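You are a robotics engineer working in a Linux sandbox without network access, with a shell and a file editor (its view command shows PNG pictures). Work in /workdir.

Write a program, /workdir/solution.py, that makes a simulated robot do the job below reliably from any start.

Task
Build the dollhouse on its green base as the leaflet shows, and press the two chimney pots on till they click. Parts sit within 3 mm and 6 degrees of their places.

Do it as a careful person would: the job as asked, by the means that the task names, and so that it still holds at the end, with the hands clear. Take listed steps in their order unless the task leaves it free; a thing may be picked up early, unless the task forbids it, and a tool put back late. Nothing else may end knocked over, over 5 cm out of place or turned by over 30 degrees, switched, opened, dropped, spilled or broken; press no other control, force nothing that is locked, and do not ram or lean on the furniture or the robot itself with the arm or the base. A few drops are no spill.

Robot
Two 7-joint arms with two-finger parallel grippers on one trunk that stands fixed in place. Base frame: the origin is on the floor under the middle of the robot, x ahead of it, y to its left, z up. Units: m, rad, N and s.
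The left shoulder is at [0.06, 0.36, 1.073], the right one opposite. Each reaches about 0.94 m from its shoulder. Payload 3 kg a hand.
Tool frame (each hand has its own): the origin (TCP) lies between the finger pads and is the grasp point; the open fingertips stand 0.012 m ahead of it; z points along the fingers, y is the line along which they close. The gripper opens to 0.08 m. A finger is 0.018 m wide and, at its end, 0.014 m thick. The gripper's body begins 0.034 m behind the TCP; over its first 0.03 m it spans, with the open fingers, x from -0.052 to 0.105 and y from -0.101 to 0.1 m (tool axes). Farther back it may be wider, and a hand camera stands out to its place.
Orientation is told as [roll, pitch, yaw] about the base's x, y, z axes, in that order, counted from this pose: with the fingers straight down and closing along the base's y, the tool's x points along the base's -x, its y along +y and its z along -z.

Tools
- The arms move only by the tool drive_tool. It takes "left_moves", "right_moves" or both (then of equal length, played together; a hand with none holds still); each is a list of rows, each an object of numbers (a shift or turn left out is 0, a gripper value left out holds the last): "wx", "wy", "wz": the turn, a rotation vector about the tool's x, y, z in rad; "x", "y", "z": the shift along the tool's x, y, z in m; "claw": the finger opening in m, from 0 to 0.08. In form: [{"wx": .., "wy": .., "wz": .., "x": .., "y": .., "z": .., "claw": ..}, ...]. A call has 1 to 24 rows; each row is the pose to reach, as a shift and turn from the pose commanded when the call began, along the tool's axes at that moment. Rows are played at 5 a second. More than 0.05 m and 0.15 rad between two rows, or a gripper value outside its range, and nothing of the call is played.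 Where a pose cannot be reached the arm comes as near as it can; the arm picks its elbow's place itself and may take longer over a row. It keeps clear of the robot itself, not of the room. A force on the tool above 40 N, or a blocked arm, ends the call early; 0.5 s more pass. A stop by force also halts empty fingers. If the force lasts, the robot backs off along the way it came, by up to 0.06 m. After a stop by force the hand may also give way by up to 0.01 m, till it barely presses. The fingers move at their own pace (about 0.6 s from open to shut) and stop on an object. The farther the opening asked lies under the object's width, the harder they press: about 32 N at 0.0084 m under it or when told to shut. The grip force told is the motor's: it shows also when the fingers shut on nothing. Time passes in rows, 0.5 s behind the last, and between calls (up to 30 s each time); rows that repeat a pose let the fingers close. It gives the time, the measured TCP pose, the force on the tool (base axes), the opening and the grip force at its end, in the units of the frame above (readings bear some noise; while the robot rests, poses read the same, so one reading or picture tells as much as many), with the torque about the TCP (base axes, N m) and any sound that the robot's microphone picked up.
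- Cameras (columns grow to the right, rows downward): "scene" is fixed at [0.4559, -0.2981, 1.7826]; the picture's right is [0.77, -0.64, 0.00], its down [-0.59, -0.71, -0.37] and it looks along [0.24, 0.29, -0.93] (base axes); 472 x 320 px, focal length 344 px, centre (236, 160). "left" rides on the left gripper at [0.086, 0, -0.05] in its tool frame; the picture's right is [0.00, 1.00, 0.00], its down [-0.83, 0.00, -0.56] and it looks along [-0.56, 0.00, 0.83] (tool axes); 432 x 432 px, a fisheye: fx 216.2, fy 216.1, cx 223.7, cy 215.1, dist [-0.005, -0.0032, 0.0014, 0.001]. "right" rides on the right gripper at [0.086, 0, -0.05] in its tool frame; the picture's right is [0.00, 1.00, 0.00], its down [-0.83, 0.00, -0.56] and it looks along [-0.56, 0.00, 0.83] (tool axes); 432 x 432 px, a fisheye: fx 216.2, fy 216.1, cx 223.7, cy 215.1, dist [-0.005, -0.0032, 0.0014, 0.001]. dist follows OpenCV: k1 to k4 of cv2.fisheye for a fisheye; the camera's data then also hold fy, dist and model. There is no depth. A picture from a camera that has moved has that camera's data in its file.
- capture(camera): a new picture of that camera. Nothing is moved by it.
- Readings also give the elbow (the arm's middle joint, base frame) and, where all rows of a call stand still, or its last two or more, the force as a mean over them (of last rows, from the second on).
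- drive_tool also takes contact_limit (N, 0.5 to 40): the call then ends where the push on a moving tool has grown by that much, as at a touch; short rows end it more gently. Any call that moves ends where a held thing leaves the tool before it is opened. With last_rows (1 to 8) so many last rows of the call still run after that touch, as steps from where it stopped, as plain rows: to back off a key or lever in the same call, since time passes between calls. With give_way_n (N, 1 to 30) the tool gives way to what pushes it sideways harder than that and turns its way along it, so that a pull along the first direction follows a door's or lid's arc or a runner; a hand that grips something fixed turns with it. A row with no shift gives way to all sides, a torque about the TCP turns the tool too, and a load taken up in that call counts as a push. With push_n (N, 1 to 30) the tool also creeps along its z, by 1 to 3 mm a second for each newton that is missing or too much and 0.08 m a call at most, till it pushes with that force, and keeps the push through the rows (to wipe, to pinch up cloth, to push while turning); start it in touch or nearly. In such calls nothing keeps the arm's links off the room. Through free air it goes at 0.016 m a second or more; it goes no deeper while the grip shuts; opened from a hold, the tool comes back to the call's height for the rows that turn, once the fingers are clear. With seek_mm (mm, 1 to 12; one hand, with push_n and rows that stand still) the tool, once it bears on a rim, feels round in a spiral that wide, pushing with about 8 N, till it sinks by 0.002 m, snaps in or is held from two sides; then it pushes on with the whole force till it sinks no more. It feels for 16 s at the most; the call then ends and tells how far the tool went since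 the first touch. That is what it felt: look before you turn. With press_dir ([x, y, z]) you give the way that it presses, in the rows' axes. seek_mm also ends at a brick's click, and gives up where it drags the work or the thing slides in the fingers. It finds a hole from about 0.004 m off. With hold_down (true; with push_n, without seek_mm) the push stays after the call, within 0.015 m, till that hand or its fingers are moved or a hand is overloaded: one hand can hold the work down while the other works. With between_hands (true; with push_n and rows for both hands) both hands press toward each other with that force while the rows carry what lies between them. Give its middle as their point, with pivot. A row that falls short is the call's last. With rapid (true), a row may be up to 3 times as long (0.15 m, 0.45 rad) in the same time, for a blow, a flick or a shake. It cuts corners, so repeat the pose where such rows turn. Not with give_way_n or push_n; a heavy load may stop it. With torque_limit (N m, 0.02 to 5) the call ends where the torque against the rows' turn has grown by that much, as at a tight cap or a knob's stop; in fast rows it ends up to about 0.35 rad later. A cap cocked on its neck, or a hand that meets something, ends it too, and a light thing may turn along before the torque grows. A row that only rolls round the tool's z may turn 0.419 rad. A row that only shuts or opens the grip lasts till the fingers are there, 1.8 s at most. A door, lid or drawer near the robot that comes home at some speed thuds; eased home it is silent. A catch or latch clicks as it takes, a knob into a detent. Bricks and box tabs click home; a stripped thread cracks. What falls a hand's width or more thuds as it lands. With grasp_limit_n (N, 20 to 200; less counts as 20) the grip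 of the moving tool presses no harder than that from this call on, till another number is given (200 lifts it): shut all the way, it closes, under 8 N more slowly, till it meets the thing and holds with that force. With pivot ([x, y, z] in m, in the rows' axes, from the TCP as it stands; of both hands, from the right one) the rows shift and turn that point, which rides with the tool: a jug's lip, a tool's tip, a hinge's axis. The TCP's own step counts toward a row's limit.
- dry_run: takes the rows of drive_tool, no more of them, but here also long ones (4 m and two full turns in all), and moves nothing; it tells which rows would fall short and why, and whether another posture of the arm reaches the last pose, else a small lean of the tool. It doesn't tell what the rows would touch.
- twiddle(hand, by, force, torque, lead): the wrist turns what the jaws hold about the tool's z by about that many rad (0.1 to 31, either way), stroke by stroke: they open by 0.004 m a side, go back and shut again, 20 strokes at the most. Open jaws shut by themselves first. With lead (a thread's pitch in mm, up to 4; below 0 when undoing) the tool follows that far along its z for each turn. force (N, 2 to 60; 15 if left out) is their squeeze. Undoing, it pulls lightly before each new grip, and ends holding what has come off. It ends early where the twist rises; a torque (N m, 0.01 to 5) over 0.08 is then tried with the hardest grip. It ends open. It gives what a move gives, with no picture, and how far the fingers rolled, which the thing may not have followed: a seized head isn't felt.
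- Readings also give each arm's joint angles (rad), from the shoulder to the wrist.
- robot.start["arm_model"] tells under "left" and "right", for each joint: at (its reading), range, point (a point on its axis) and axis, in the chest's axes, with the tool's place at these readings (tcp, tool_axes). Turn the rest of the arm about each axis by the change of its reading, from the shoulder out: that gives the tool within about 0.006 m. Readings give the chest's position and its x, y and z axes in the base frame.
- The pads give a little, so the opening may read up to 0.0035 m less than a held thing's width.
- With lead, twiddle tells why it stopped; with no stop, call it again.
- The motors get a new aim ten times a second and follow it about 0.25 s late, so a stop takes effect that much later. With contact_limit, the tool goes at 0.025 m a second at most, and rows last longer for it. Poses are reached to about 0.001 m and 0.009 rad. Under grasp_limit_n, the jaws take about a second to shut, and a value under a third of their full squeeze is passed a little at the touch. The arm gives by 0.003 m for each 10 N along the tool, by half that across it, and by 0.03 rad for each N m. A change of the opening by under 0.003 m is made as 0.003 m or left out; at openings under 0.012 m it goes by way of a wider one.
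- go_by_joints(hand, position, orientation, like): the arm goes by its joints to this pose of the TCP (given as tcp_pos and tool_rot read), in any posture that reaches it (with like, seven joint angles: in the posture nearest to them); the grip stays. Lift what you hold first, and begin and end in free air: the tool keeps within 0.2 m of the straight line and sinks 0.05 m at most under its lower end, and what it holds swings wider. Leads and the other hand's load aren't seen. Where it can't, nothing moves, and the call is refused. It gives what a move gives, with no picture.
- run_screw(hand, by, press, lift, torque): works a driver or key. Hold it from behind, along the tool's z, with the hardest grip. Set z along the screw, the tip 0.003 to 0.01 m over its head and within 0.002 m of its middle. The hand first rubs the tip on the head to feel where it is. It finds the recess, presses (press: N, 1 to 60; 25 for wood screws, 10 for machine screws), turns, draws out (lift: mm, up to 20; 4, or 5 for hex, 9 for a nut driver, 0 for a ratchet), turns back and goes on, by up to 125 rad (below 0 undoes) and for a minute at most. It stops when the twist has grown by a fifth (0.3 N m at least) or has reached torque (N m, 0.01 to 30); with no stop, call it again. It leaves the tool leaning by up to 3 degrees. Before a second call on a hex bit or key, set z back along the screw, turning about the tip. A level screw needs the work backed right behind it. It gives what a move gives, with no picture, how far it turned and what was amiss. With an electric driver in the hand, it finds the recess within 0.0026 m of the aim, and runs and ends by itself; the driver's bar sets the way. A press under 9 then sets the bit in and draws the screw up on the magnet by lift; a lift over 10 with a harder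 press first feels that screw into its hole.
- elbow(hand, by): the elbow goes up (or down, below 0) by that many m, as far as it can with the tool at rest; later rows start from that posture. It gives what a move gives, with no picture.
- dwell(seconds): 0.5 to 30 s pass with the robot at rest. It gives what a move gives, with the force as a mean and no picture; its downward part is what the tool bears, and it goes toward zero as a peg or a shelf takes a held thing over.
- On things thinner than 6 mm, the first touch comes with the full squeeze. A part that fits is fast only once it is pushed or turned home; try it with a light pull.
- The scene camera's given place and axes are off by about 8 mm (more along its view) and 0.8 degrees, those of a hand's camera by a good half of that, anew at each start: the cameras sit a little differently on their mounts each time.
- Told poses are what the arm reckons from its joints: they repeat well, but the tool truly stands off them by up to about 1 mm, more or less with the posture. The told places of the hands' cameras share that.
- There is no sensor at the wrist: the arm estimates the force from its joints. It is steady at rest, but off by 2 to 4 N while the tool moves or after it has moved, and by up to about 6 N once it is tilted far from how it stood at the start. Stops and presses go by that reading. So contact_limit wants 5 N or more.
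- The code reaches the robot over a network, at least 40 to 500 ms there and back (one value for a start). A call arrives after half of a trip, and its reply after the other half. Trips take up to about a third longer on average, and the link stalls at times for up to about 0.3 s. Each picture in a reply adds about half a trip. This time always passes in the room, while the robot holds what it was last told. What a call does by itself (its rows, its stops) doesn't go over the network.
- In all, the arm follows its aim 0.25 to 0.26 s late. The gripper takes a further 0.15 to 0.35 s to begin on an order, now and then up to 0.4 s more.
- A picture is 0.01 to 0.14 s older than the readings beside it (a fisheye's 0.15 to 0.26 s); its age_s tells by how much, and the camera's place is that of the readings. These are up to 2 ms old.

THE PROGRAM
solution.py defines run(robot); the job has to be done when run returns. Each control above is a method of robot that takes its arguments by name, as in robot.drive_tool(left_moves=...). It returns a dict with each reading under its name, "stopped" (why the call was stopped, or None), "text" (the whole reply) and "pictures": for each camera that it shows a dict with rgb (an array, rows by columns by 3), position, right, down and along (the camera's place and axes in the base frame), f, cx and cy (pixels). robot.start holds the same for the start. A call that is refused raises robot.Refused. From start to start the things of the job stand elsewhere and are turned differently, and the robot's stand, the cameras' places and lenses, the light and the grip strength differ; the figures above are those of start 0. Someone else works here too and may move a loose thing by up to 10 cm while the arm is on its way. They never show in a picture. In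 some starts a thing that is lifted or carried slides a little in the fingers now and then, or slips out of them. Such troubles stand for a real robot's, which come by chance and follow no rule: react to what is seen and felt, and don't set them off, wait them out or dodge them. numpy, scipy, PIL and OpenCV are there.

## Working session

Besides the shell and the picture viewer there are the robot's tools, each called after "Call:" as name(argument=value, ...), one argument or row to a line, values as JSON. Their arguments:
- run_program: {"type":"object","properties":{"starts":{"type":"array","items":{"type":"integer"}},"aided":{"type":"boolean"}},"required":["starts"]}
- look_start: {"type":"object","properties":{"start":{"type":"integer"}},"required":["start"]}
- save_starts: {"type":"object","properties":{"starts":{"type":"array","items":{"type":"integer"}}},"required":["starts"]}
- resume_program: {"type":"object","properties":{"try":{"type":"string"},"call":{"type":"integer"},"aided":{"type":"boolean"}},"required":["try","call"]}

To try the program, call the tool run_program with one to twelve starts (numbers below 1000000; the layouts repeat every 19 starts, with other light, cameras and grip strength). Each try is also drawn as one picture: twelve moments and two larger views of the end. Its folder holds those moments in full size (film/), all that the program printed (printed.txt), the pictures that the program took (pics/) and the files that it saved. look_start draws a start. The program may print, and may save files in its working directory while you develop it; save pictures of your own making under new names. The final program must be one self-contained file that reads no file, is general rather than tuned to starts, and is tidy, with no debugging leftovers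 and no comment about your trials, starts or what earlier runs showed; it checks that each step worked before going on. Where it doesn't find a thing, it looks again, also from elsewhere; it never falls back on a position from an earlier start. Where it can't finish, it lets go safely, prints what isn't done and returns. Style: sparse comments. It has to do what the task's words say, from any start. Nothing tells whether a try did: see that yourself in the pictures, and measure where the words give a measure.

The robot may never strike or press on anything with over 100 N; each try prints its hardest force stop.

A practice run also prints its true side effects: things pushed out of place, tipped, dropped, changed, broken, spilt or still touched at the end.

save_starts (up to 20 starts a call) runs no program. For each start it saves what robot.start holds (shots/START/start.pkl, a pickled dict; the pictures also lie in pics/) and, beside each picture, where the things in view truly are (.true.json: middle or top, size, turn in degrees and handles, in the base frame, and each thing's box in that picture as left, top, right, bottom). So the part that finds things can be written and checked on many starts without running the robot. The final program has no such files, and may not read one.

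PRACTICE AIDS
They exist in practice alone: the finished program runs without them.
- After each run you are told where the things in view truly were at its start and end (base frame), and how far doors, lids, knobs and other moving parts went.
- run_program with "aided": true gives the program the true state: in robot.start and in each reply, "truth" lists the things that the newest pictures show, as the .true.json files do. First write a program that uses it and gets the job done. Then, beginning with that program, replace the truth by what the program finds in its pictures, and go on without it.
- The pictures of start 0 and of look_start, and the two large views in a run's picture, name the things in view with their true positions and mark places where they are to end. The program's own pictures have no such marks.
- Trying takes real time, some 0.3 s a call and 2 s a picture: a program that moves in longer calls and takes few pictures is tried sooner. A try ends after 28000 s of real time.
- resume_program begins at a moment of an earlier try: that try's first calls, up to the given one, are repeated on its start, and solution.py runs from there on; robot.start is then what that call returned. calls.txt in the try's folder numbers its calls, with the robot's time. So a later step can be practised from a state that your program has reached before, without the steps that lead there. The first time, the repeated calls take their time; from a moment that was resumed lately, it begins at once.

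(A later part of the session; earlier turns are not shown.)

```bash
cd /workdir; cat src/g_task.py
```

```text
# ---------------------------------------------------------------- building

SURVEY = [((0.60, 0.41), np.pi, 0), ((0.60, 0.25), np.pi, 0), ((0.58, 0.06), np.pi - 0.3, 0), ((0.70, 0.18), np.pi / 2, 0),
          ((0.74, 0.03), -0.3, 0.36), ((0.79, 0.23), 0, 0.4), ((0.80, 0.41), 0, 0.4)]
AROUND = [((0.05, 0), (0, 0.11), (-0.12, 0), (0, -0.11)), ((0.1, -0.16), (-0.1, -0.16), (-0.1, 0.16), (0.1, 0.16))]
SLIDES = np.array([1, 0, 1, 0, 1, 0])
NEW_HOLD, KNOWN_HOLD = (0.0015, 0.0005, 0.001, 0.004, 0.012, 0.005), (0.0004, 0.0005, 0.0003, 0.004, 0.002, 0.005)
SLID_HOLD = (0.006, 0.0005, 0.006, 0.004, 0.2, 0.005)
PROBES = 1.4 * MM * np.array([(0, 0), (0, 0), (0, 1), (0, -1), (1, 0), (-1, 0), (0, 2), (0, -2),
                              (1, 1), (-1, -1), (1, -1), (-1, 1), (2, 0), (-2, 0)])


def mm(x, y, z):
    return frame(np.array([x, y, z]) * MM)


def misfit(body, T):
    """How far the body's corners are from where pose T would put them."""
    return norm(apply(body.T, body.shape.corners) - apply(T, body.shape.corners), axis=1).max()


def between_pads(T):
    """What is left of a deviation in the tool's frame once the pads have centred the part."""
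    return twisted(np.eye(4), twist_between(np.eye(4), T) * SLIDES)


def backed(T, by):
    return T @ frame((0, 0, -by))


class Step:
    """One of the parts goes to a seat on the base. It slides in by entry and is let go early by so much (mm)."""

    def __init__(self, arm, parts, seat, entry=8, early=0):
        self.arm, self.parts, self.seat = arm, parts, mm(*seat)
        self.entry, self.early = entry * MM, early * MM

    def free_parts(self):
        free = [part for part in self.parts if part.seated is self] or [part for part in self.parts if not part.seated]
        return [part for part in free if part.stray] or free


class Builder:
    def __init__(self, robot):
        self.robot = robot
        self.left, self.right = self.arms = left, right = Arm(robot, 'left'), Arm(robot, 'right')
        self.scene = scene = Scene()
        self.base, self.shaken = scene.base, False
        near, middle, far = ([window] for window in scene.windows)
        ground = [Step(left, [scene.door_wall], (0, 46, 18)), Step(left, [scene.door], (-48, 46, 28), 64, 17),
                  Step(left, near, (48, 46, 48), 44, 17)]
        upper = [Step(left, [scene.window_wall], (0, 46, 97)), Step(left, far, (-48, 46, 127), 44, 17),
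                 Step(left, middle, (48, 46, 127), 44, 17)]
        self.steps = [Step(right, [scene.stairs], (27, -2, 18))]
        for z, back in ((18, ground), (97, upper)):
            self.steps += back + [Step(left, scene.side_walls, (x, -4, z)) for x in (91, -91)]
            self.steps += [Step(left, scene.inner_walls, (0, -4, z)), Step(right, scene.floors, (0, 0, z + 70), 7)]
        self.steps += [Step(right, [scene.roof], (0, -4, 176))] + [Step(right, scene.pots, (x, -4, 233.3), 10) for x in (-68, 68)]

    def other(self, arm):
        return self.left if arm is self.right else self.right

    def build(self):
        if resume(self): self.survey = lambda: None  # DEV
        self.survey()
        while self.steps:
            checkpoint(self)  # DEV
            step = self.steps[0]
            if step.parts[0].shape is DOOR_WALL and self.will_bar(self.scene.windows[0]):
                self.set_aside(self.scene.windows[0], 18)
            if step.early and not step.parts[0].stray and self.choose(step)[2] is NO_PLAN:
                self.set_aside(step.parts[0], 18 if step.seat[2, 3] < 0.097 else 97)
            self.carry_out(step)
            self.steps.pop(0)
            self.inspect()
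        for arm in self.arms:
            self.park(arm)

    def carry_out(self, step):
        for _ in range(14):
            if step is self.steps[0]:
                self.mend()
            try:
                arm = self.fetch(step)
                if arm and self.place(step, arm):
                    return
            except Dropped as drop:
                if self.recover(step, *drop.args):
                    return
            except Unreachable:
                note('  UNREACHABLE')  # DEV
                continue
        raise Trouble(f'the {step.parts[0].name} could not be set')

    def inspect(self):
        """After a mishap, looks the house over for what has been knocked askew."""
        if self.shaken:
            self.shaken, top = False, max(middle_of(b)[2] for b in self.scene.group(self.base))
            spot = np.r_[self.base.T[:2, 3], top]
            review(self.look_around(spot, AROUND[0]), self.scene, [spot])

    def mend(self):
        """Sets knocked parts of the house again, unless others hold them in."""
        for part in self.scene.world:
            if part.seated and part.stray and not any(arm.load for arm in self.arms):
                if self.choose(part.seated)[2] is NO_PLAN:
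                    part.carrier, part.local, part.stray = self.base, part.seated.seat, False
                else:
                    self.carry_out(part.seated)

    def will_bar(self, window):
        """Whether the door wall, once it stands, will keep the hand from a window in the rack."""
        house = [Body('', step.parts[0].shape, self.base.T @ step.seat) for step in self.steps[:2]]
        return min(gap(apply(window.T @ grasp.pose, PALM), house) for grasp in grasps_for(WINDOW)[4:9]) < 6 * MM

    def set_aside(self, part, level):
        """Stands a door or window in the empty room, where the hand can take it at any lean."""
        self.carry_out(Step(self.left, [part], (-48, -20, level + 4), 0))

    def lay_down(self, arm):
        """Lays the load on a clear top, or else where it was taken from."""
        part, goal = arm.load, plan_rest(arm, arm.load, self.scene.world)
        if goal is None:
            goal = frame(apply(part.rest, part.shape.middle) - middle_of(part) + arm.T[:3, 3] - 0.05 * UP, arm.T[:3, :3])
        note('  LAY DOWN', goal[:3, 3].round(3), goal[:3, 2].round(2))  # DEV
        self.park(self.other(arm))
        self.travel(arm, shifted(goal, (self.clear_height(arm, goal) - goal[2, 3]) * UP))
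        arm.creep(shifted(goal, -3 * MM * UP))
        arm.let_go()
        part.set_loose()
        arm.rise(0.05, speed=0.05)

    def start_over(self, arm):
        part = arm.load
        self.lay_down(arm)
        self.search(part, middle_of(part))

    def give_up(self):
        for arm in self.arms:
            with contextlib.suppress(Trouble, Dropped, self.robot.Refused):
                if arm.load:
                    self.lay_down(arm)
            arm.load = None
        for arm in self.arms:
            with contextlib.suppress(Trouble, self.robot.Refused):
                arm.rise(0.03, speed=0.05)
                self.park(arm)

    # ---- getting about

    def clear_height(self, arm, T):
        """The TCP's height at which hand and load, turned as in pose T, pass over all that is near."""
        points, margin = apply(T, HULL), 0.032 if arm.load else 0.022
        if arm.load:
            points = np.vstack([points, apply(T @ inv(arm.T) @ arm.load.T, arm.load.shape.points)])
        lift = TABLE + 0.105 - points[:, 2].min()
        for body in self.scene.world:
            corners = apply(body.T, body.shape.corners)
            near = ((points > corners.min(0) - 0.035) & (points < corners.max(0) + 0.035))[:, :2].all(1)
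            if body is not arm.load and near.any():
                lift = max(lift, corners[:, 2].max() + margin - points[near, 2].min())
        return T[2, 3] + lift

    def hover(self, arm, pose):
        return shifted(approach(pose), np.clip(self.clear_height(arm, pose) - pose[2, 3] - 0.03, 0.02, 0.08) * UP)

    def route(self, arm, goal):
        """Straight up, across no higher than need be, and straight down."""
        way = [arm.T] + arm.path([frame((*goal[:2, 3], arm.T[2, 3]), goal[:3, :3])], 0.17)
        need = np.pad([self.clear_height(arm, T) for T in way], 1, 'edge')
        need = np.maximum.reduce([need[:-2], need[1:-1], need[2:], np.linspace(arm.T[2, 3], goal[2, 3], len(way))])
        way = [shifted(T, (z - T[2, 3]) * UP) for T, z in zip(way, filled(need))]
        return way[:1] + way + way[-1:] + [goal]

    def travel(self, arm, goal, claw=None):
        for k in range(3):
            arrived = arm.move(*self.route(arm, goal), claw=claw, rest=2)
            if not arrived and not arm.short:
                raise Trouble(f'the {arm.side} hand met something on its way')
            if arrived and (k or not arm.is_wound()):
                return
            arm.unwind()
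        raise Unreachable(f'the {arm.side} hand cannot reach its place')

    def park(self, arm):
        goal = frame((0.62 if arm.load else 0.48, 0.40 * arm.sign, 1.0), hand_axes(0.6 * arm.sign))
        if norm(arm.T[:3, 3] - goal[:3, 3]) > 0.02:
            self.travel(arm, goal)

    # ---- looking

    def survey(self):
        views = []
        for aside in ((0, 0, 0), (0.02, 0.07, -0.04)):
            for arm in self.arms:
                self.park(self.other(arm))
                for (x, y), heading, lean in SURVEY:
                    heading, eye = heading * arm.sign, np.add((x, y, 1.03), aside) * [1, arm.sign, 1]
                    self.travel(arm, arm.viewpoint(eye, heading, lean * np.array([np.cos(heading), np.sin(heading)])), 0.08)
                    views.append(arm.look())
                    record('survey', views[-1], self)  # DEV
                balance(arm, [view for view in views if view.arm is arm])
            missing = self.scene.read_survey(views)
            if not missing:
                return
        raise Trouble('not found: ' + ', '.join(missing))

    def observe(self, arm, body, hold=KNOWN_HOLD, least=0.42):
        """Fits a thing, and the hand's load, to a new picture; gives the view if the thing is still there."""
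        view, world = arm.look(), self.scene.world + [self.other(arm).body()]
        record('pre ' + body.name, view, self)  # DEV
        DEV['txt'] = []  # DEV
        for holder in self.arms:
            if holder.load and (holder is arm or holder.load is body):
                self.fit_load(holder, view, hold)
        before, free = body.T, Free(body, body.spread) if body.stray else Free(body, SETTLED, levelled(body))
        share, _ = support(fit([view], [free], world, (5, 2.5, 1.3), self.scene.marks(body)))
        there = share > least and misfit(body, before) < 6 * MM
        DEV['txt'] = ['see', body.name, '%.2f/%d' % (share, _), fmt(twist_between(before, body.T))] + DEV['txt']  # DEV
        if not there:
            body.T = before
        elif body.stray and body.shape is WINDOW:
            find_top(view, body, world)
        record('post', view, self)  # DEV
        note(*DEV['txt'])  # DEV
        return view if there else None

    def fit_load(self, arm, view, spread):
        """Follows the load in the fingers, also where it has slid down or swung."""
        hold, world = arm.hold, self.scene.world + [self.other(view.arm).body()]
        known = arm.T @ between_pads(hold.local)
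        share, _ = support(fit([view], [Free(hold, spread, known)], world, (5, 2.5, 1.3), [arm.load]))
        DEV['txt'] += ['held %.2f/%d' % (share, _), fmt(twist_between(np.eye(4), arm.hold.local))]  # DEV
        if share < (0.5 if spread is KNOWN_HOLD else 1 if arm.load.stray else 0.66):
            steady, sure = hold.T, arm.load.stray and spread is NEW_HOLD
            seeds = slid_poses(view, arm.load, arm.T)
            seeds += [shifted(known, -down * UP) @ frame(R=rot((0, swing, 0)))
                      for down in (0, 0.006, 0.012, 0.02) for swing in (0, -0.3, 0.3)]
            seeds += [known @ frame((x, 0, 0), rot((0, swing, 0))) for x in (-0.007, 0, 0.007) for swing in (-0.13, 0.13)] * sure
            if best_fit([view], Free(hold, SLID_HOLD), seeds, world, (8, 4, 2, 1.3), [arm.load]) < share + (0.05 if sure else 0.11):
                hold.T = steady
            else: DEV['txt'] += ['SLID %.2f/%d' % support(fit([view], [Free(hold, SLID_HOLD)], world, (1.3,), [arm.load])), fmt(twist_between(np.eye(4), arm.hold.local))]  # DEV

    def look_around(self, spot, offsets):
        """Pictures of a spot from above, set off along and across the nearer free arm."""
        arm = min(self.arms, key=lambda a: norm(spot - a.shoulder) + bool(a.load))
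        self.park(self.other(arm))
        out, views = unit((spot - arm.shoulder) * [1, 1, 0]), []
        for along, across in offsets:
            goal = outlook(arm, spot, spot + along * out + across * np.cross(UP, out) + 0.22 * UP)
            with contextlib.suppress(Unreachable):
                self.travel(arm, shifted(goal, max(self.clear_height(arm, goal) - goal[2, 3], 0) * UP), 0.08)
            views.append(arm.look())
            record('around', views[-1], self)  # DEV
        return views

    def search(self, body, spot):
        """Looks for a thing that has been moved or has fallen: about the spot, to its sides and about the spot again."""
        is_part, views = any(body in step.parts for step in self.steps), []
        sides = [np.array([np.mean(WORK_AREA[0]), np.clip(spot[1] + s * 0.24, -0.5, 0.4), TABLE + 0.05]) for s in SIDES]
        for k, centre in enumerate([spot, spot, *sides, spot]):
            views = views * (k == 1) + self.look_around(centre, AROUND[k == 1])
            area = [(v - 0.22, v + 0.22) for v in centre[:2]]
            if not (body.stray or body.carrier) and self.scene.find(body, views, area, least=0.55):
                note('  found', body.name, 'moved by', np.round((body.T[:2, 3] - spot[:2]) / MM))  # DEV
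                return
            if is_part and self.locate(body, views, centre, 0.58 if k < 4 else 0.48):
                return
        raise Trouble(f'the {body.name} is not to be found')

    def locate(self, part, views, spot, least=0.58):
        review(views, self.scene, [spot, middle_of(part)], unknown=part)
        found = track_down(part, views, self.scene, spot[:2], least)
        if found:
            part.set_loose()
            review(views, self.scene, [middle_of(part)])
            self.shaken |= norm(middle_of(part) - middle_of(self.base)) < 0.25 or norm(spot - middle_of(self.base)) < 0.25
        return found

    def recover(self, step, arm):
        """Finds a load that has slipped out; True if it has fallen into its seat and sits there."""
        part, arm.load = arm.load, None
        note('DROP', (self.scene.loose + self.scene.riders).index(part), part.name, 'hand', arm.T[:3, 3].round(3), 'rest', apply(part.rest, part.shape.middle).round(3))  # DEV
        fall, seat = middle_of(part), self.base.T @ step.seat
        below = [apply(b.T, b.shape.corners)[:, 2].max() for b in self.scene.world
                 if b is not part and norm(middle_of(b)[:2] - fall[:2]) < b.shape.radius]
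        likely = min(part.rest, seat, key=lambda T: norm(T[:2, 3] - fall[:2]))
        part.carrier, part.local, part.stray, part.grooves[:] = None, likely, True, FAINT_GROOVE
< truncated lines 289-344 >
...t, giver, grasp.pose, grasp.opening, self.other(giver), ends[self.other(giver)]).cost

        return ends, onward

    def drag(self, part):
        """Draws a part clear with the fingertips on top of it; False if there is no way to."""
        world = self.scene.world
        for way, arm in itertools.product(free_ways(self.arms, part, world)[:6], self.arms):
            cost, _, pose = plan_drag(arm, part, way, world)
            if cost < 30:
                break
        else:
            return False
        note('  DRAG', arm.side, (way / MM).round(), 'cost %.1f lean %.0f' % (cost, np.degrees(np.arccos(-pose[2, 2]))), pose[:3, 3].round(3))  # DEV
        self.park(self.other(arm))
        self.travel(arm, self.hover(arm, pose), 0)
        if arm.creep(shifted(pose, 3 * MM * UP)):
            arm.move(pose, shifted(pose, way), speed=0.015, push_n=6, press_dir=(-pose[2, :3]).tolist())
            note('  dragged', ((arm.T - pose)[:3, 3] / MM).round(), arm.force)  # DEV
        arm.rise(0.05, speed=0.05)
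        part.failed_holds, part.drags = [], part.drags + 1
        self.search(part, middle_of(part))
        return True

    def turn_upright(self, arm, ends, onward):
        """Passes the load from hand to hand till one has it as it is to be set; gives that arm."""
        part = arm.load
        for _ in range(10):
            taker = self.other(arm)
            hands = part, arm, inv(part.T) @ arm.T, arm.grasp.opening, taker
            plan = last = plan_handover(*hands, ends[taker])
            if last.cost > 40:
                plan = min(last, plan_handover(*hands, pinches(part.shape, 30, (0, 7)), lambda grasp: onward(taker, grasp)),
                           key=lambda p: p.cost)
            if plan is NO_PLAN:
                break
            if self.hand_over(arm, taker, plan):
                if plan is last:
                    return taker
                arm = taker
        self.start_over(arm)
        return None

    def pick(self, arm, part, plan):
        self.park(self.other(arm))
        root, pose = root_of(part), part.T @ plan.hold
        note('==', part.name, arm.side, 'lean %.0f cost %.1f' % (np.degrees(np.arccos(-pose[2, 2])), plan.cost), *(['w%.0f' % (plan.grasp.width / MM), 'skew', twist_between(plan.grasp.pose, plan.hold)[3:].round(1)] * part.stray))  # DEV
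        part.failed_holds += [plan.hold] * part.stray
        self.travel(arm, self.hover(arm, pose), plan.grasp.opening)
        if not self.observe(arm, root, least=0.3 if part.stray else 0.42):
            self.search(root, middle_of(root))
            return False
        if not near_pose(pose, part.T @ plan.hold, 0.02, 0.5):
            return False
        pose = part.T @ plan.hold
        arm.move(frame((*approach(pose)[:2, 3], arm.T[2, 3] - 0.01), pose[:3, :3]), rest=0)
        arm.creep(approach(pose), pose)
        there = self.observe(arm, root, least=0.25) or part.stray
        if not near_pose(pose, part.T @ plan.hold, 0.02, 0.5):
            arm.withdraw()
            return False
        if there and near_pose(arm.T, pose, 4 * MM, 0.05) and self.grip(arm, part, plan):
            if part.shape in (FLOOR, ROOF) and not part.stray:
                self.scene.world.append(Body('rest', BOARD_REST, part.T))
            part.rest = part.T
            way = way_out(arm, self.scene.world) if part.stray else [arm.T]
            if not near_pose(way[-1], arm.T, 4 * MM, 0.03): note('  WAY OUT', fmt(twist_between(arm.T, way[-1])))  # DEV
            if arm.move(*way * part.stray, shifted(way[-1], 0.025 * UP), speed=0.03, rest=0):
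                return True
            arm.creep(pose)
            arm.let_go()
            part.set_loose()
        note('  MISS', bool(there), fmt(twist_between(pose, arm.T)))  # DEV
        arm.set_fingers(plan.grasp.opening)
        arm.withdraw()
        lost = part if there or part.stray else root
        self.search(lost, middle_of(lost))
        return False

    def grip(self, arm, part, plan):
        """Shuts the fingers; if they feel the part's width, the part rides with the hand from then on."""
        arm.set_fingers(0)
        note('  grip %.1f' % (arm.width / MM), fmt(twist_between(arm.T, part.T @ plan.hold)))  # DEV
        if not -3.5 * MM < arm.width - plan.grasp.width < 2 * MM:
            return False
        arm.hold.local = between_pads(inv(arm.T) @ part.T @ plan.hold)
        part.carrier, part.local, part.failed_holds, part.spread = arm.hold, inv(plan.grasp.pose), [], SEATED
        arm.load, arm.grasp, arm.grip_width, arm.clicked = part, plan.grasp, arm.width, False
        return True

    def hand_over(self, giver, taker, plan):
        """The taker gets the giver's load; False if the giver still has it."""
        part, held = giver.load, inv(giver.load.T) @ giver.T
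        note('  HANDOVER to', taker.side, 'cost %.1f' % plan.cost, plan.hold[:3, 3].round(3), plan.hold[:3, 2].round(2))  # DEV

        def way_in(arm, pose):
            return shifted(pose, (0, 0.25 * arm.sign, 0.04)), backed(pose, 0.11), backed(pose, 0.06)

        def seen_as_planned(arm):
            before = part.T
            self.observe(arm, part, NEW_HOLD, 0.3)
            return near_pose(before, part.T, 0.04, 0.8)

        self.travel(giver, frame(MEETING, hand_axes(giver.split(giver.T)[3])))
        for cost, T in meetings(giver, held, taker, plan.hold)[:10]:
            if cost < np.inf and giver.can_follow(T @ held) and giver.move(T @ held, rest=2):
                if not seen_as_planned(giver):
                    return False
                if taker.can_follow(*way_in(taker, part.T @ plan.hold), part.T @ plan.hold):
                    break
        else:
            part.failed_holds.append(plan.hold)
            return False
        near = taker.move(*way_in(taker, part.T @ plan.hold), claw=plan.grasp.opening, speed=0.15, rest=2)
        taken = False
        if near and seen_as_planned(taker):
            taker.creep(backed(part.T @ plan.hold, 0.04), part.T @ plan.hold)
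            if seen_as_planned(taker):
                taken = near_pose(taker.T, part.T @ plan.hold, 5 * MM, 0.12) and self.grip(taker, part, plan)
                part.failed_holds += [plan.hold] * (not taken)
        if taken:
            giver.let_go()
        else:
            taker.set_fingers(plan.grasp.opening)
        leaver = giver if taken else taker
        out, back, close = way_in(leaver, leaver.T)
        leaver.move(close, speed=0.05)
        if taken:
            DEV['txt'] = []  # DEV
            view = giver.look()
            record('given', view, self)  # DEV
            self.fit_load(taker, view, NEW_HOLD)
            note('  given', *DEV['txt'])  # DEV
        leaver.move(back, out, speed=0.1)
        self.park(leaver)
        return taken

    # ---- placing

    def hand_pose(self, arm, seat, offset=(0, 0, 0)):
        """The hand's pose that puts its load at the seat, with an offset in the house's axes."""
        return self.base.T @ frame(offset) @ seat @ inv(arm.hold.local @ arm.load.local)

    def offsets(self, part, seat):
        """Where the part's lower corners are, counted from their seated places in the house's axes."""
        low, high = part.shape.low, part.shape.high
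        corners = [(x, y, low[2]) for x in (low[0], high[0]) for y in (low[1], high[1])]
        return apply(inv(self.base.T) @ part.T, corners) - apply(seat, corners)

    @staticmethod
    def has_slid(arm):
        return not near_pose(arm.hold.local, np.eye(4), 5 * MM, 0.07)

    def can_set(self, arm, seat):
        """Whether a load that may have slid in the fingers can still be set as it is held."""
        goal = self.hand_pose(arm, seat)
        return not self.has_slid(arm) or (stretch(arm, goal) < WRIST_REACH
                                          and hand_gap(arm, goal, arm.grasp.opening, arm.load, self.scene.world) > -MM)

    def place(self, step, arm):
        """Sets the load in its seat and lets go; False if it has not stayed there."""
        part = arm.load
        seat = inv(self.base.T) @ facing(arm, part.shape, self.base.T @ step.seat)
        if not (self.bring(step, arm, seat) and self.insert(step, arm, seat)):
            if self.has_slid(arm):
                part.stray = True
            else:
                self.start_over(arm)
                self.shaken = True
                self.inspect()
            return False
        if part.shape is STAIRS:
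            self.slide_base(arm)
        arm.let_go()
        arm.rise(0.05, speed=0.05, rest=2)
        return self.settle(step, arm, part, seat)

    def settle(self, step, arm, part, seat):
        """Counts a part to the house once it is seen in its seat."""
        part.carrier, part.local, part.stray = self.base, seat, False
        if not self.sits(step, arm, part, seat):
            part.set_loose()
            return not step.entry
        part.seated = step if step.entry else None
        part.local = seat if part.seated else flat(*part.local[:2, 3], seat[2, 3], yaw_of(part.local))
        return True

    def bring(self, step, arm, seat):
        """Brings the load to just above its seat, after a look at both from higher up."""
        shape = arm.load.shape
        aside = np.array([0, -3 * MM * (shape in (SIDE_WALL, INNER_WALL)), 0])
        for _ in range(4):
            goal = self.hand_pose(arm, seat)
            above = max(self.clear_height(arm, goal) - goal[2, 3], step.entry + 0.025)
            vantage = 0.07 * (UP - np.r_[unit(arm.grasp.pose[:2, 0]), 0]) if shape in (FLOOR, ROOF) else above * UP
            self.travel(arm, self.hand_pose(arm, seat, vantage))
            if not self.observe(arm, self.base, NEW_HOLD):
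                self.search(self.base, middle_of(self.base))
                self.park(self.other(arm))
                continue
            if not self.can_set(arm, seat):
                note('  CANNOT SET')  # DEV
                break
            arm.move(self.hand_pose(arm, seat, aside + (above - 0.008) * UP), speed=0.1)
            if arm.creep(self.hand_pose(arm, seat, aside + (step.entry + 9 * MM) * UP)):
                return True
            note('  TOUCH on the way down')  # DEV
        return False

    def insert(self, step, arm, seat):
        part = arm.load
        for k, probe in enumerate(PROBES):
            probe = np.r_[probe, 0]
            if self.align(arm, seat, probe + (step.entry + 3 * MM) * UP, NEW_HOLD if k else KNOWN_HOLD) > 4 * MM:
                note('  NOT ALIGNED')  # DEV
                break
            arm.clicked = False
            arm.move(self.hand_pose(arm, seat, probe + (step.early - 1 * MM) * UP), speed=0.01, contact_limit=8)
            height = self.offsets(part, seat)[:, 2].mean() - step.early
            note('  height %.1f' % (height / MM), arm.force)  # DEV
            if part.shape is POT:
                if height < 7 * MM and self.press(arm, 32):
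                    return True
            elif height < 5 * MM:
                if height > 2.2 * MM:
                    self.press(arm, 14)
                return True
            arm.move(self.hand_pose(arm, seat, probe + (step.entry + 6 * MM) * UP), speed=0.03)
        return False

    def align(self, arm, seat, offset, hold):
        """Steers the load to an offset from its seat by sight; gives how far it is still off."""
        for _ in range(4):
            goal = self.hand_pose(arm, seat, offset)
            arm.move(shifted(goal, 6 * MM * UP), goal, speed=0.03, rest=2)
            self.observe(arm, self.base, hold)
            note('  off', fmt(twist_between(self.base.T @ seat, arm.load.T)))  # DEV
            error, hold = norm((self.offsets(arm.load, seat) - offset)[:, :2], axis=1).max(), KNOWN_HOLD
            if error < 0.7 * MM:
                break
        return error

    def press(self, arm, force):
        """Pushes straight down, harder step by step, and eases off again; True at a click."""
        depth = 0
        while not arm.clicked and arm.force[2] < force and depth < 0.03:
            arm.rise(-3 * MM, speed=0.01)
            depth += 3 * MM
            note('  press', arm.clicked, arm.force)  # DEV
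        if depth > 3 * MM:
            arm.rise(depth - 3 * MM, speed=0.03)
        return arm.clicked

    def slide_base(self, arm):
        """Draws the base by the staircase to where both arms can work on all of the house."""
        hold = inv(self.base.T) @ arm.T
        path = plan_site(self.left, self.right, self.base, [b for b in self.scene.world if b is not arm.load])
        arm.move(*[T @ hold for T in path[2:-1:2] + path[-2:]], speed=0.03)
        note('  slide', len(path), fmt(twist_between(self.base.T, path[-1])), arm.force)  # DEV
        self.base.T = arm.T @ inv(hold)

    def sits(self, step, arm, part, seat):
        """Looks whether a part that was let go is in its seat, and taps it home if it stands proud."""
        world, middle = self.scene.world, frame(part.shape.middle)

        def is_home():
            return near_pose(part.local @ middle, seat @ middle, 2.7 * MM, 0.08)

        view = self.observe(arm, self.base)
        if not view:
            self.search(self.base, middle_of(self.base))
        seeds = [self.base.T @ frame(up * UP) @ seat for up in (0, 4 * MM)]
        share = best_fit([view], Free(part, SEATED), seeds, world, (4, 2, 1)) if view else 0
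        note('  check %.2f' % share, fmt(twist_between(seat, part.local)))  # DEV
        if share > 0.5 and is_home():
            return True
        for _ in range(3):
            part.local = seat
            views = self.look_around(middle_of(part), AROUND[0])
            fit(views, [Free(self.base, SETTLED, levelled(self.base))], world, seen=self.scene.marks(self.base))
            share, _ = support(fit(views, [Free(part, SEATED)], world))
            if not (share > 0.6 and is_home() or track_down(part, views, self.scene, middle_of(part)[:2])):
                raise Trouble(f'the {part.name} is not to be seen in its place')
            off = twist_between(seat @ middle, part.local @ middle)
            note('  RECHECK %.2f' % share, fmt(off))  # DEV
            if is_home() or norm(off[:2]) > 4 * MM or norm(off[3:]) > 0.2 or not step.entry:
                return is_home()
            pose = part.T @ arm.grasp.pose
            self.park(self.other(arm))
            self.travel(arm, shifted(pose, 0.05 * UP), 0)
            arm.move(shifted(pose, -off[2] * UP), speed=0.02, contact_limit=15)
            arm.rise(0.04, speed=0.05)
        return False


def run(robot):
    builder = Builder(robot)
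    if TEST: return TEST(builder)  # DEV
    try:
        builder.build()
        print('The dollhouse is built and both pots have clicked.')
    except (Trouble, Dropped, robot.Refused) as trouble:
        note('END', repr(trouble))  # DEV
        builder.give_up()
        print(f'Stopped: {trouble}. Not done:', ', '.join(step.parts[0].name for step in builder.steps))
```

```bash
cd /workdir; sed -n 278,350p src/g_task.py; cat src/f_arm.py
```

```text
        return found

    def recover(self, step, arm):
        """Finds a load that has slipped out; True if it has fallen into its seat and sits there."""
        part, arm.load = arm.load, None
        note('DROP', (self.scene.loose + self.scene.riders).index(part), part.name, 'hand', arm.T[:3, 3].round(3), 'rest', apply(part.rest, part.shape.middle).round(3))  # DEV
        fall, seat = middle_of(part), self.base.T @ step.seat
        below = [apply(b.T, b.shape.corners)[:, 2].max() for b in self.scene.world
                 if b is not part and norm(middle_of(b)[:2] - fall[:2]) < b.shape.radius]
        likely = min(part.rest, seat, key=lambda T: norm(T[:2, 3] - fall[:2]))
        part.carrier, part.local, part.stray, part.grooves[:] = None, likely, True, FAINT_GROOVE
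        arm.rise(0.04, speed=0.05)
        checkpoint(self, part, np.r_[fall[:2], max([TABLE + 0.03] + below)])  # DEV
        self.search(part, np.r_[fall[:2], max([TABLE + 0.03] + below)])
        return self.fell_home(step, arm, part)

    def fell_home(self, step, arm, part):
        offs = [twist_between(self.base.T @ step.seat, part.T @ spin) for spin in symmetries(part.shape)]
        in_line = any(norm(off[:2]) < 3 * MM and off[2] < step.entry - 3 * MM and norm(off[3:]) < 0.15 for off in offs)
        note('  IN LINE' * in_line)  # DEV
        return in_line and (part.shape is not POT or arm.clicked) and self.settle(step, arm, part, step.seat)

    # ---- picking

    def goal_of(self, step):
        return shifted(self.base.T @ step.seat, step.early * UP)

    def choose(self, step):
        """The arm and the part to go on with, and a grasp that serves from there to the seat."""
        options = []
        for k, part in enumerate(step.free_parts()):
            for arm in self.arms if part.stray else [step.arm]:
                plan = plan_grasp(arm, part, self.goal_of(step), self.scene.world)
                order = 100 * part.T[0, 3] if part.shape is FLOOR else 3 * k
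                options.append((plan.cost + order + 5 * (arm is not step.arm), arm, part, plan))
        return min(options, key=lambda o: o[0])[1:]

    def fetch(self, step):
        """Gets a part into a hand that can set it; gives that arm, or None after a miss."""
        for arm in self.arms:
            if arm.load:
                return self.turn_upright(arm, *self.relay(step, arm.load))
        arm, part, plan = self.choose(step)
        if plan.cost < 40 or (plan is not NO_PLAN and not part.stray):
            return arm if self.pick(arm, part, plan) else None
        ends, onward = self.relay(step, part)
        best = (plan.cost - 20, arm, plan)
        for slack in (0, 0.3, 0.55):
            for a in self.arms if best[0] > 35 + 30 * slack else ():
                pinch = plan_pinch(a, part, self.scene.world, slack, lambda grasp: min(onward(a, grasp), 25))
                best = min(best, (pinch.cost, a, pinch), key=lambda option: option[0])
        cost, arm, pinch = best
        if cost > 50 + 25 * part.drags and self.drag(part):
            return None
        if pinch is NO_PLAN:
            raise Trouble(f'no grasp on the {part.name} is in reach')
        if not self.pick(arm, part, pinch):
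            return None
        return arm if pinch is plan else self.turn_upright(arm, ends, onward)

    def relay(self, step, part):
        """Each arm's holds for setting a part, and the cost of passing it on into one of them from a grasp."""
        ends = {arm: endings(arm, part, self.goal_of(step), self.scene.world) for arm in self.arms}

        @functools.lru_cache(None)
        def onward(giver, grasp):
            return plan_handover(part, giver, grasp.pose, grasp.opening, self.other(giver), ends[self.other(giver)]).cost

        return ends, onward

    def drag(self, part):
        """Draws a part clear with the fingertips on top of it; False if there is no way to."""
        world = self.scene.world
# ---------------------------------------------------------------- the arms

class Dropped(Exception):
    pass


def rows_for(start, path, **grip):
    return [dict(zip(('x', 'y', 'z', 'wx', 'wy', 'wz'), twist_between(start, T).tolist()), **grip) for T in path]


class Arm:
    def __init__(self, robot, side):
        self.robot, self.side = robot, side
        self.sign = 1 if side == 'left' else -1
        self.shoulder = np.array([0.06, 0.36 * self.sign, 1.073])
        self.easy_heading = 1.9 if side == 'left' else -1.6
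        self.mount_error, self.tint = np.zeros(6), np.zeros(3)
        self.load, self.grasp, self.hold = None, None, Body('hold', None, carrier=self)
        self.clicked = self.short = False
        self.read(robot.start)
        self.easy_joints = self.joints

    def read(self, reply):
        position, angles, force, self.width, self.joints = (
            reply[f'{self.side}_{name}'] for name in ('tcp_pos', 'tool_rot', 'contact_force', 'width', 'joint angles'))
        self.T = frame(position, Rotation.from_euler('xyz', angles).as_matrix() @ DOWN)
        self.force, self.text = np.array(force), reply.get('text', '')
        self.listen(reply)
        trace(self, reply)  # DEV

    def listen(self, reply):
        sounds = [line for line in reply.get('text', '').splitlines() if line.startswith('heard')]
        self.clicked |= any('snap' in sound or 'click' in sound for sound in sounds)

    def split(self, T):
        """A pose as place, heading and lean."""
        z = T[:3, 2]
        lean = unit(z[:2]) * np.arccos(np.clip(-z[2], -1, 1))
        heading = yaw_of(rot([-lean[1], lean[0], 0]) @ T[:3, :3])
        return np.r_[T[:3, 3], wrap(heading - self.easy_heading) + self.easy_heading, lean]

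    def path(self, goals, speed):
        path, a = [], self.split(self.T)
        for b in map(self.split, goals):
            count = np.ceil(max(norm(b[:3] - a[:3]) / (speed / 5), norm(b[3:] - a[3:]) / min(speed, 0.11), 1))
            path += [within_reach(self, frame(c[:3], hand_axes(c[3], c[4:]))) for c in np.linspace(a, b, int(count) + 1)[1:]]
            a = b
        return path

    def can_follow(self, *goals):
        path = self.path(goals, 0.2)
        rows = rows_for(self.T, path[::-(len(path) // 24 + 1)][::-1])
        reply = self.robot.dry_run(**{f'{self.side}_moves': rows})
        note('  dry', self.side, reply['text'][:150])  # DEV
        return 'would fall short' not in reply['text']

    def move(self, *goals, speed=0.2, claw=None, rest=1, **limits):
        """Goes through the goals in straight lines; False if it was stopped or fell short."""
        path, start, grip = self.path(goals, speed), self.T, {} if claw is None else {'claw': float(claw)}
        path += path[-1:] * rest
        for k in range(0, len(path), 24):
            piece = path[k:k + 24]
            stopped = self.drive(rows_for(start, piece, **grip), **limits)
            start = piece[-1]
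            self.short = not stopped and 'out of reach' in self.text and not near_pose(self.T, start, 4 * MM, 0.04)
            if stopped or self.short:
                return False
        return True

    def drive(self, rows, **limits):
        reply = self.robot.drive_tool(**{f'{self.side}_moves': rows}, **limits)
        self.read(reply)
        if self.load and (self.width < self.grip_width - 4 * MM or 'left the tool' in str(reply['stopped'])):
            raise Dropped(self)
        return reply['stopped']

    def creep(self, *goals):
        """Goes slowly till it touches something; a touch counts once it is felt a second time."""
        return any(self.move(*way, speed=0.025, contact_limit=8) for way in (goals, goals[-1:]))

    def rise(self, by, **options):
        return self.move(shifted(self.T, by * UP), **options)

    def withdraw(self):
        self.move(approach(self.T), shifted(approach(self.T), 0.03 * UP), speed=0.05)

    def set_fingers(self, opening):
        """Gives the reason if the fingers were halted."""
        return self.drive([{'claw': float(opening)}] * 4)

    def let_go(self):
        self.load = None
        if self.set_fingers(self.grasp.opening):
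            self.set_fingers(self.grasp.opening)

    def is_wound(self):
        return abs(self.joints[4]) > 2.4 or abs(self.joints[0]) > 2.0

    def unwind(self):
        """Brings the arm back to its usual posture, high above the table."""
        note('  UNWIND', self.joints)  # DEV
        self.rise(np.clip(1.1 - self.T[2, 3], 0.02, 0.15))
        for x, turn in ((0.6, 0), (0.66, 0), (0.55, 0.9), (0.66, -0.9), (0.6, 0)):
            goal = frame((x, 0.28 * self.sign, 1.1), hand_axes(self.easy_heading / 2 + turn))
            if not self.is_wound() and self.move(goal) and not self.is_wound():
                return
            with contextlib.suppress(self.robot.Refused):
                angles = Rotation.from_matrix(goal[:3, :3] @ DOWN).as_euler('xyz')
                self.read(self.robot.go_by_joints(hand=self.side, position=goal[:3, 3].tolist(),
                                                  orientation=angles.tolist(), like=list(self.easy_joints)))
                note('  BY JOINTS', x, self.joints)  # DEV

    def body(self):
        return Body('hand', hand_shape(self.width), self.T)

    def look(self):
        reply = self.robot.capture(camera=self.side)
        self.listen(reply)
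        trace(self, reply)  # DEV
        return View(reply['pictures'][self.side], self, self.body())

    def viewpoint(self, eye, heading, lean=(0, 0)):
        R = hand_axes(heading, lean)
        return frame(eye - R @ MOUNT[:3, 3], R)
```

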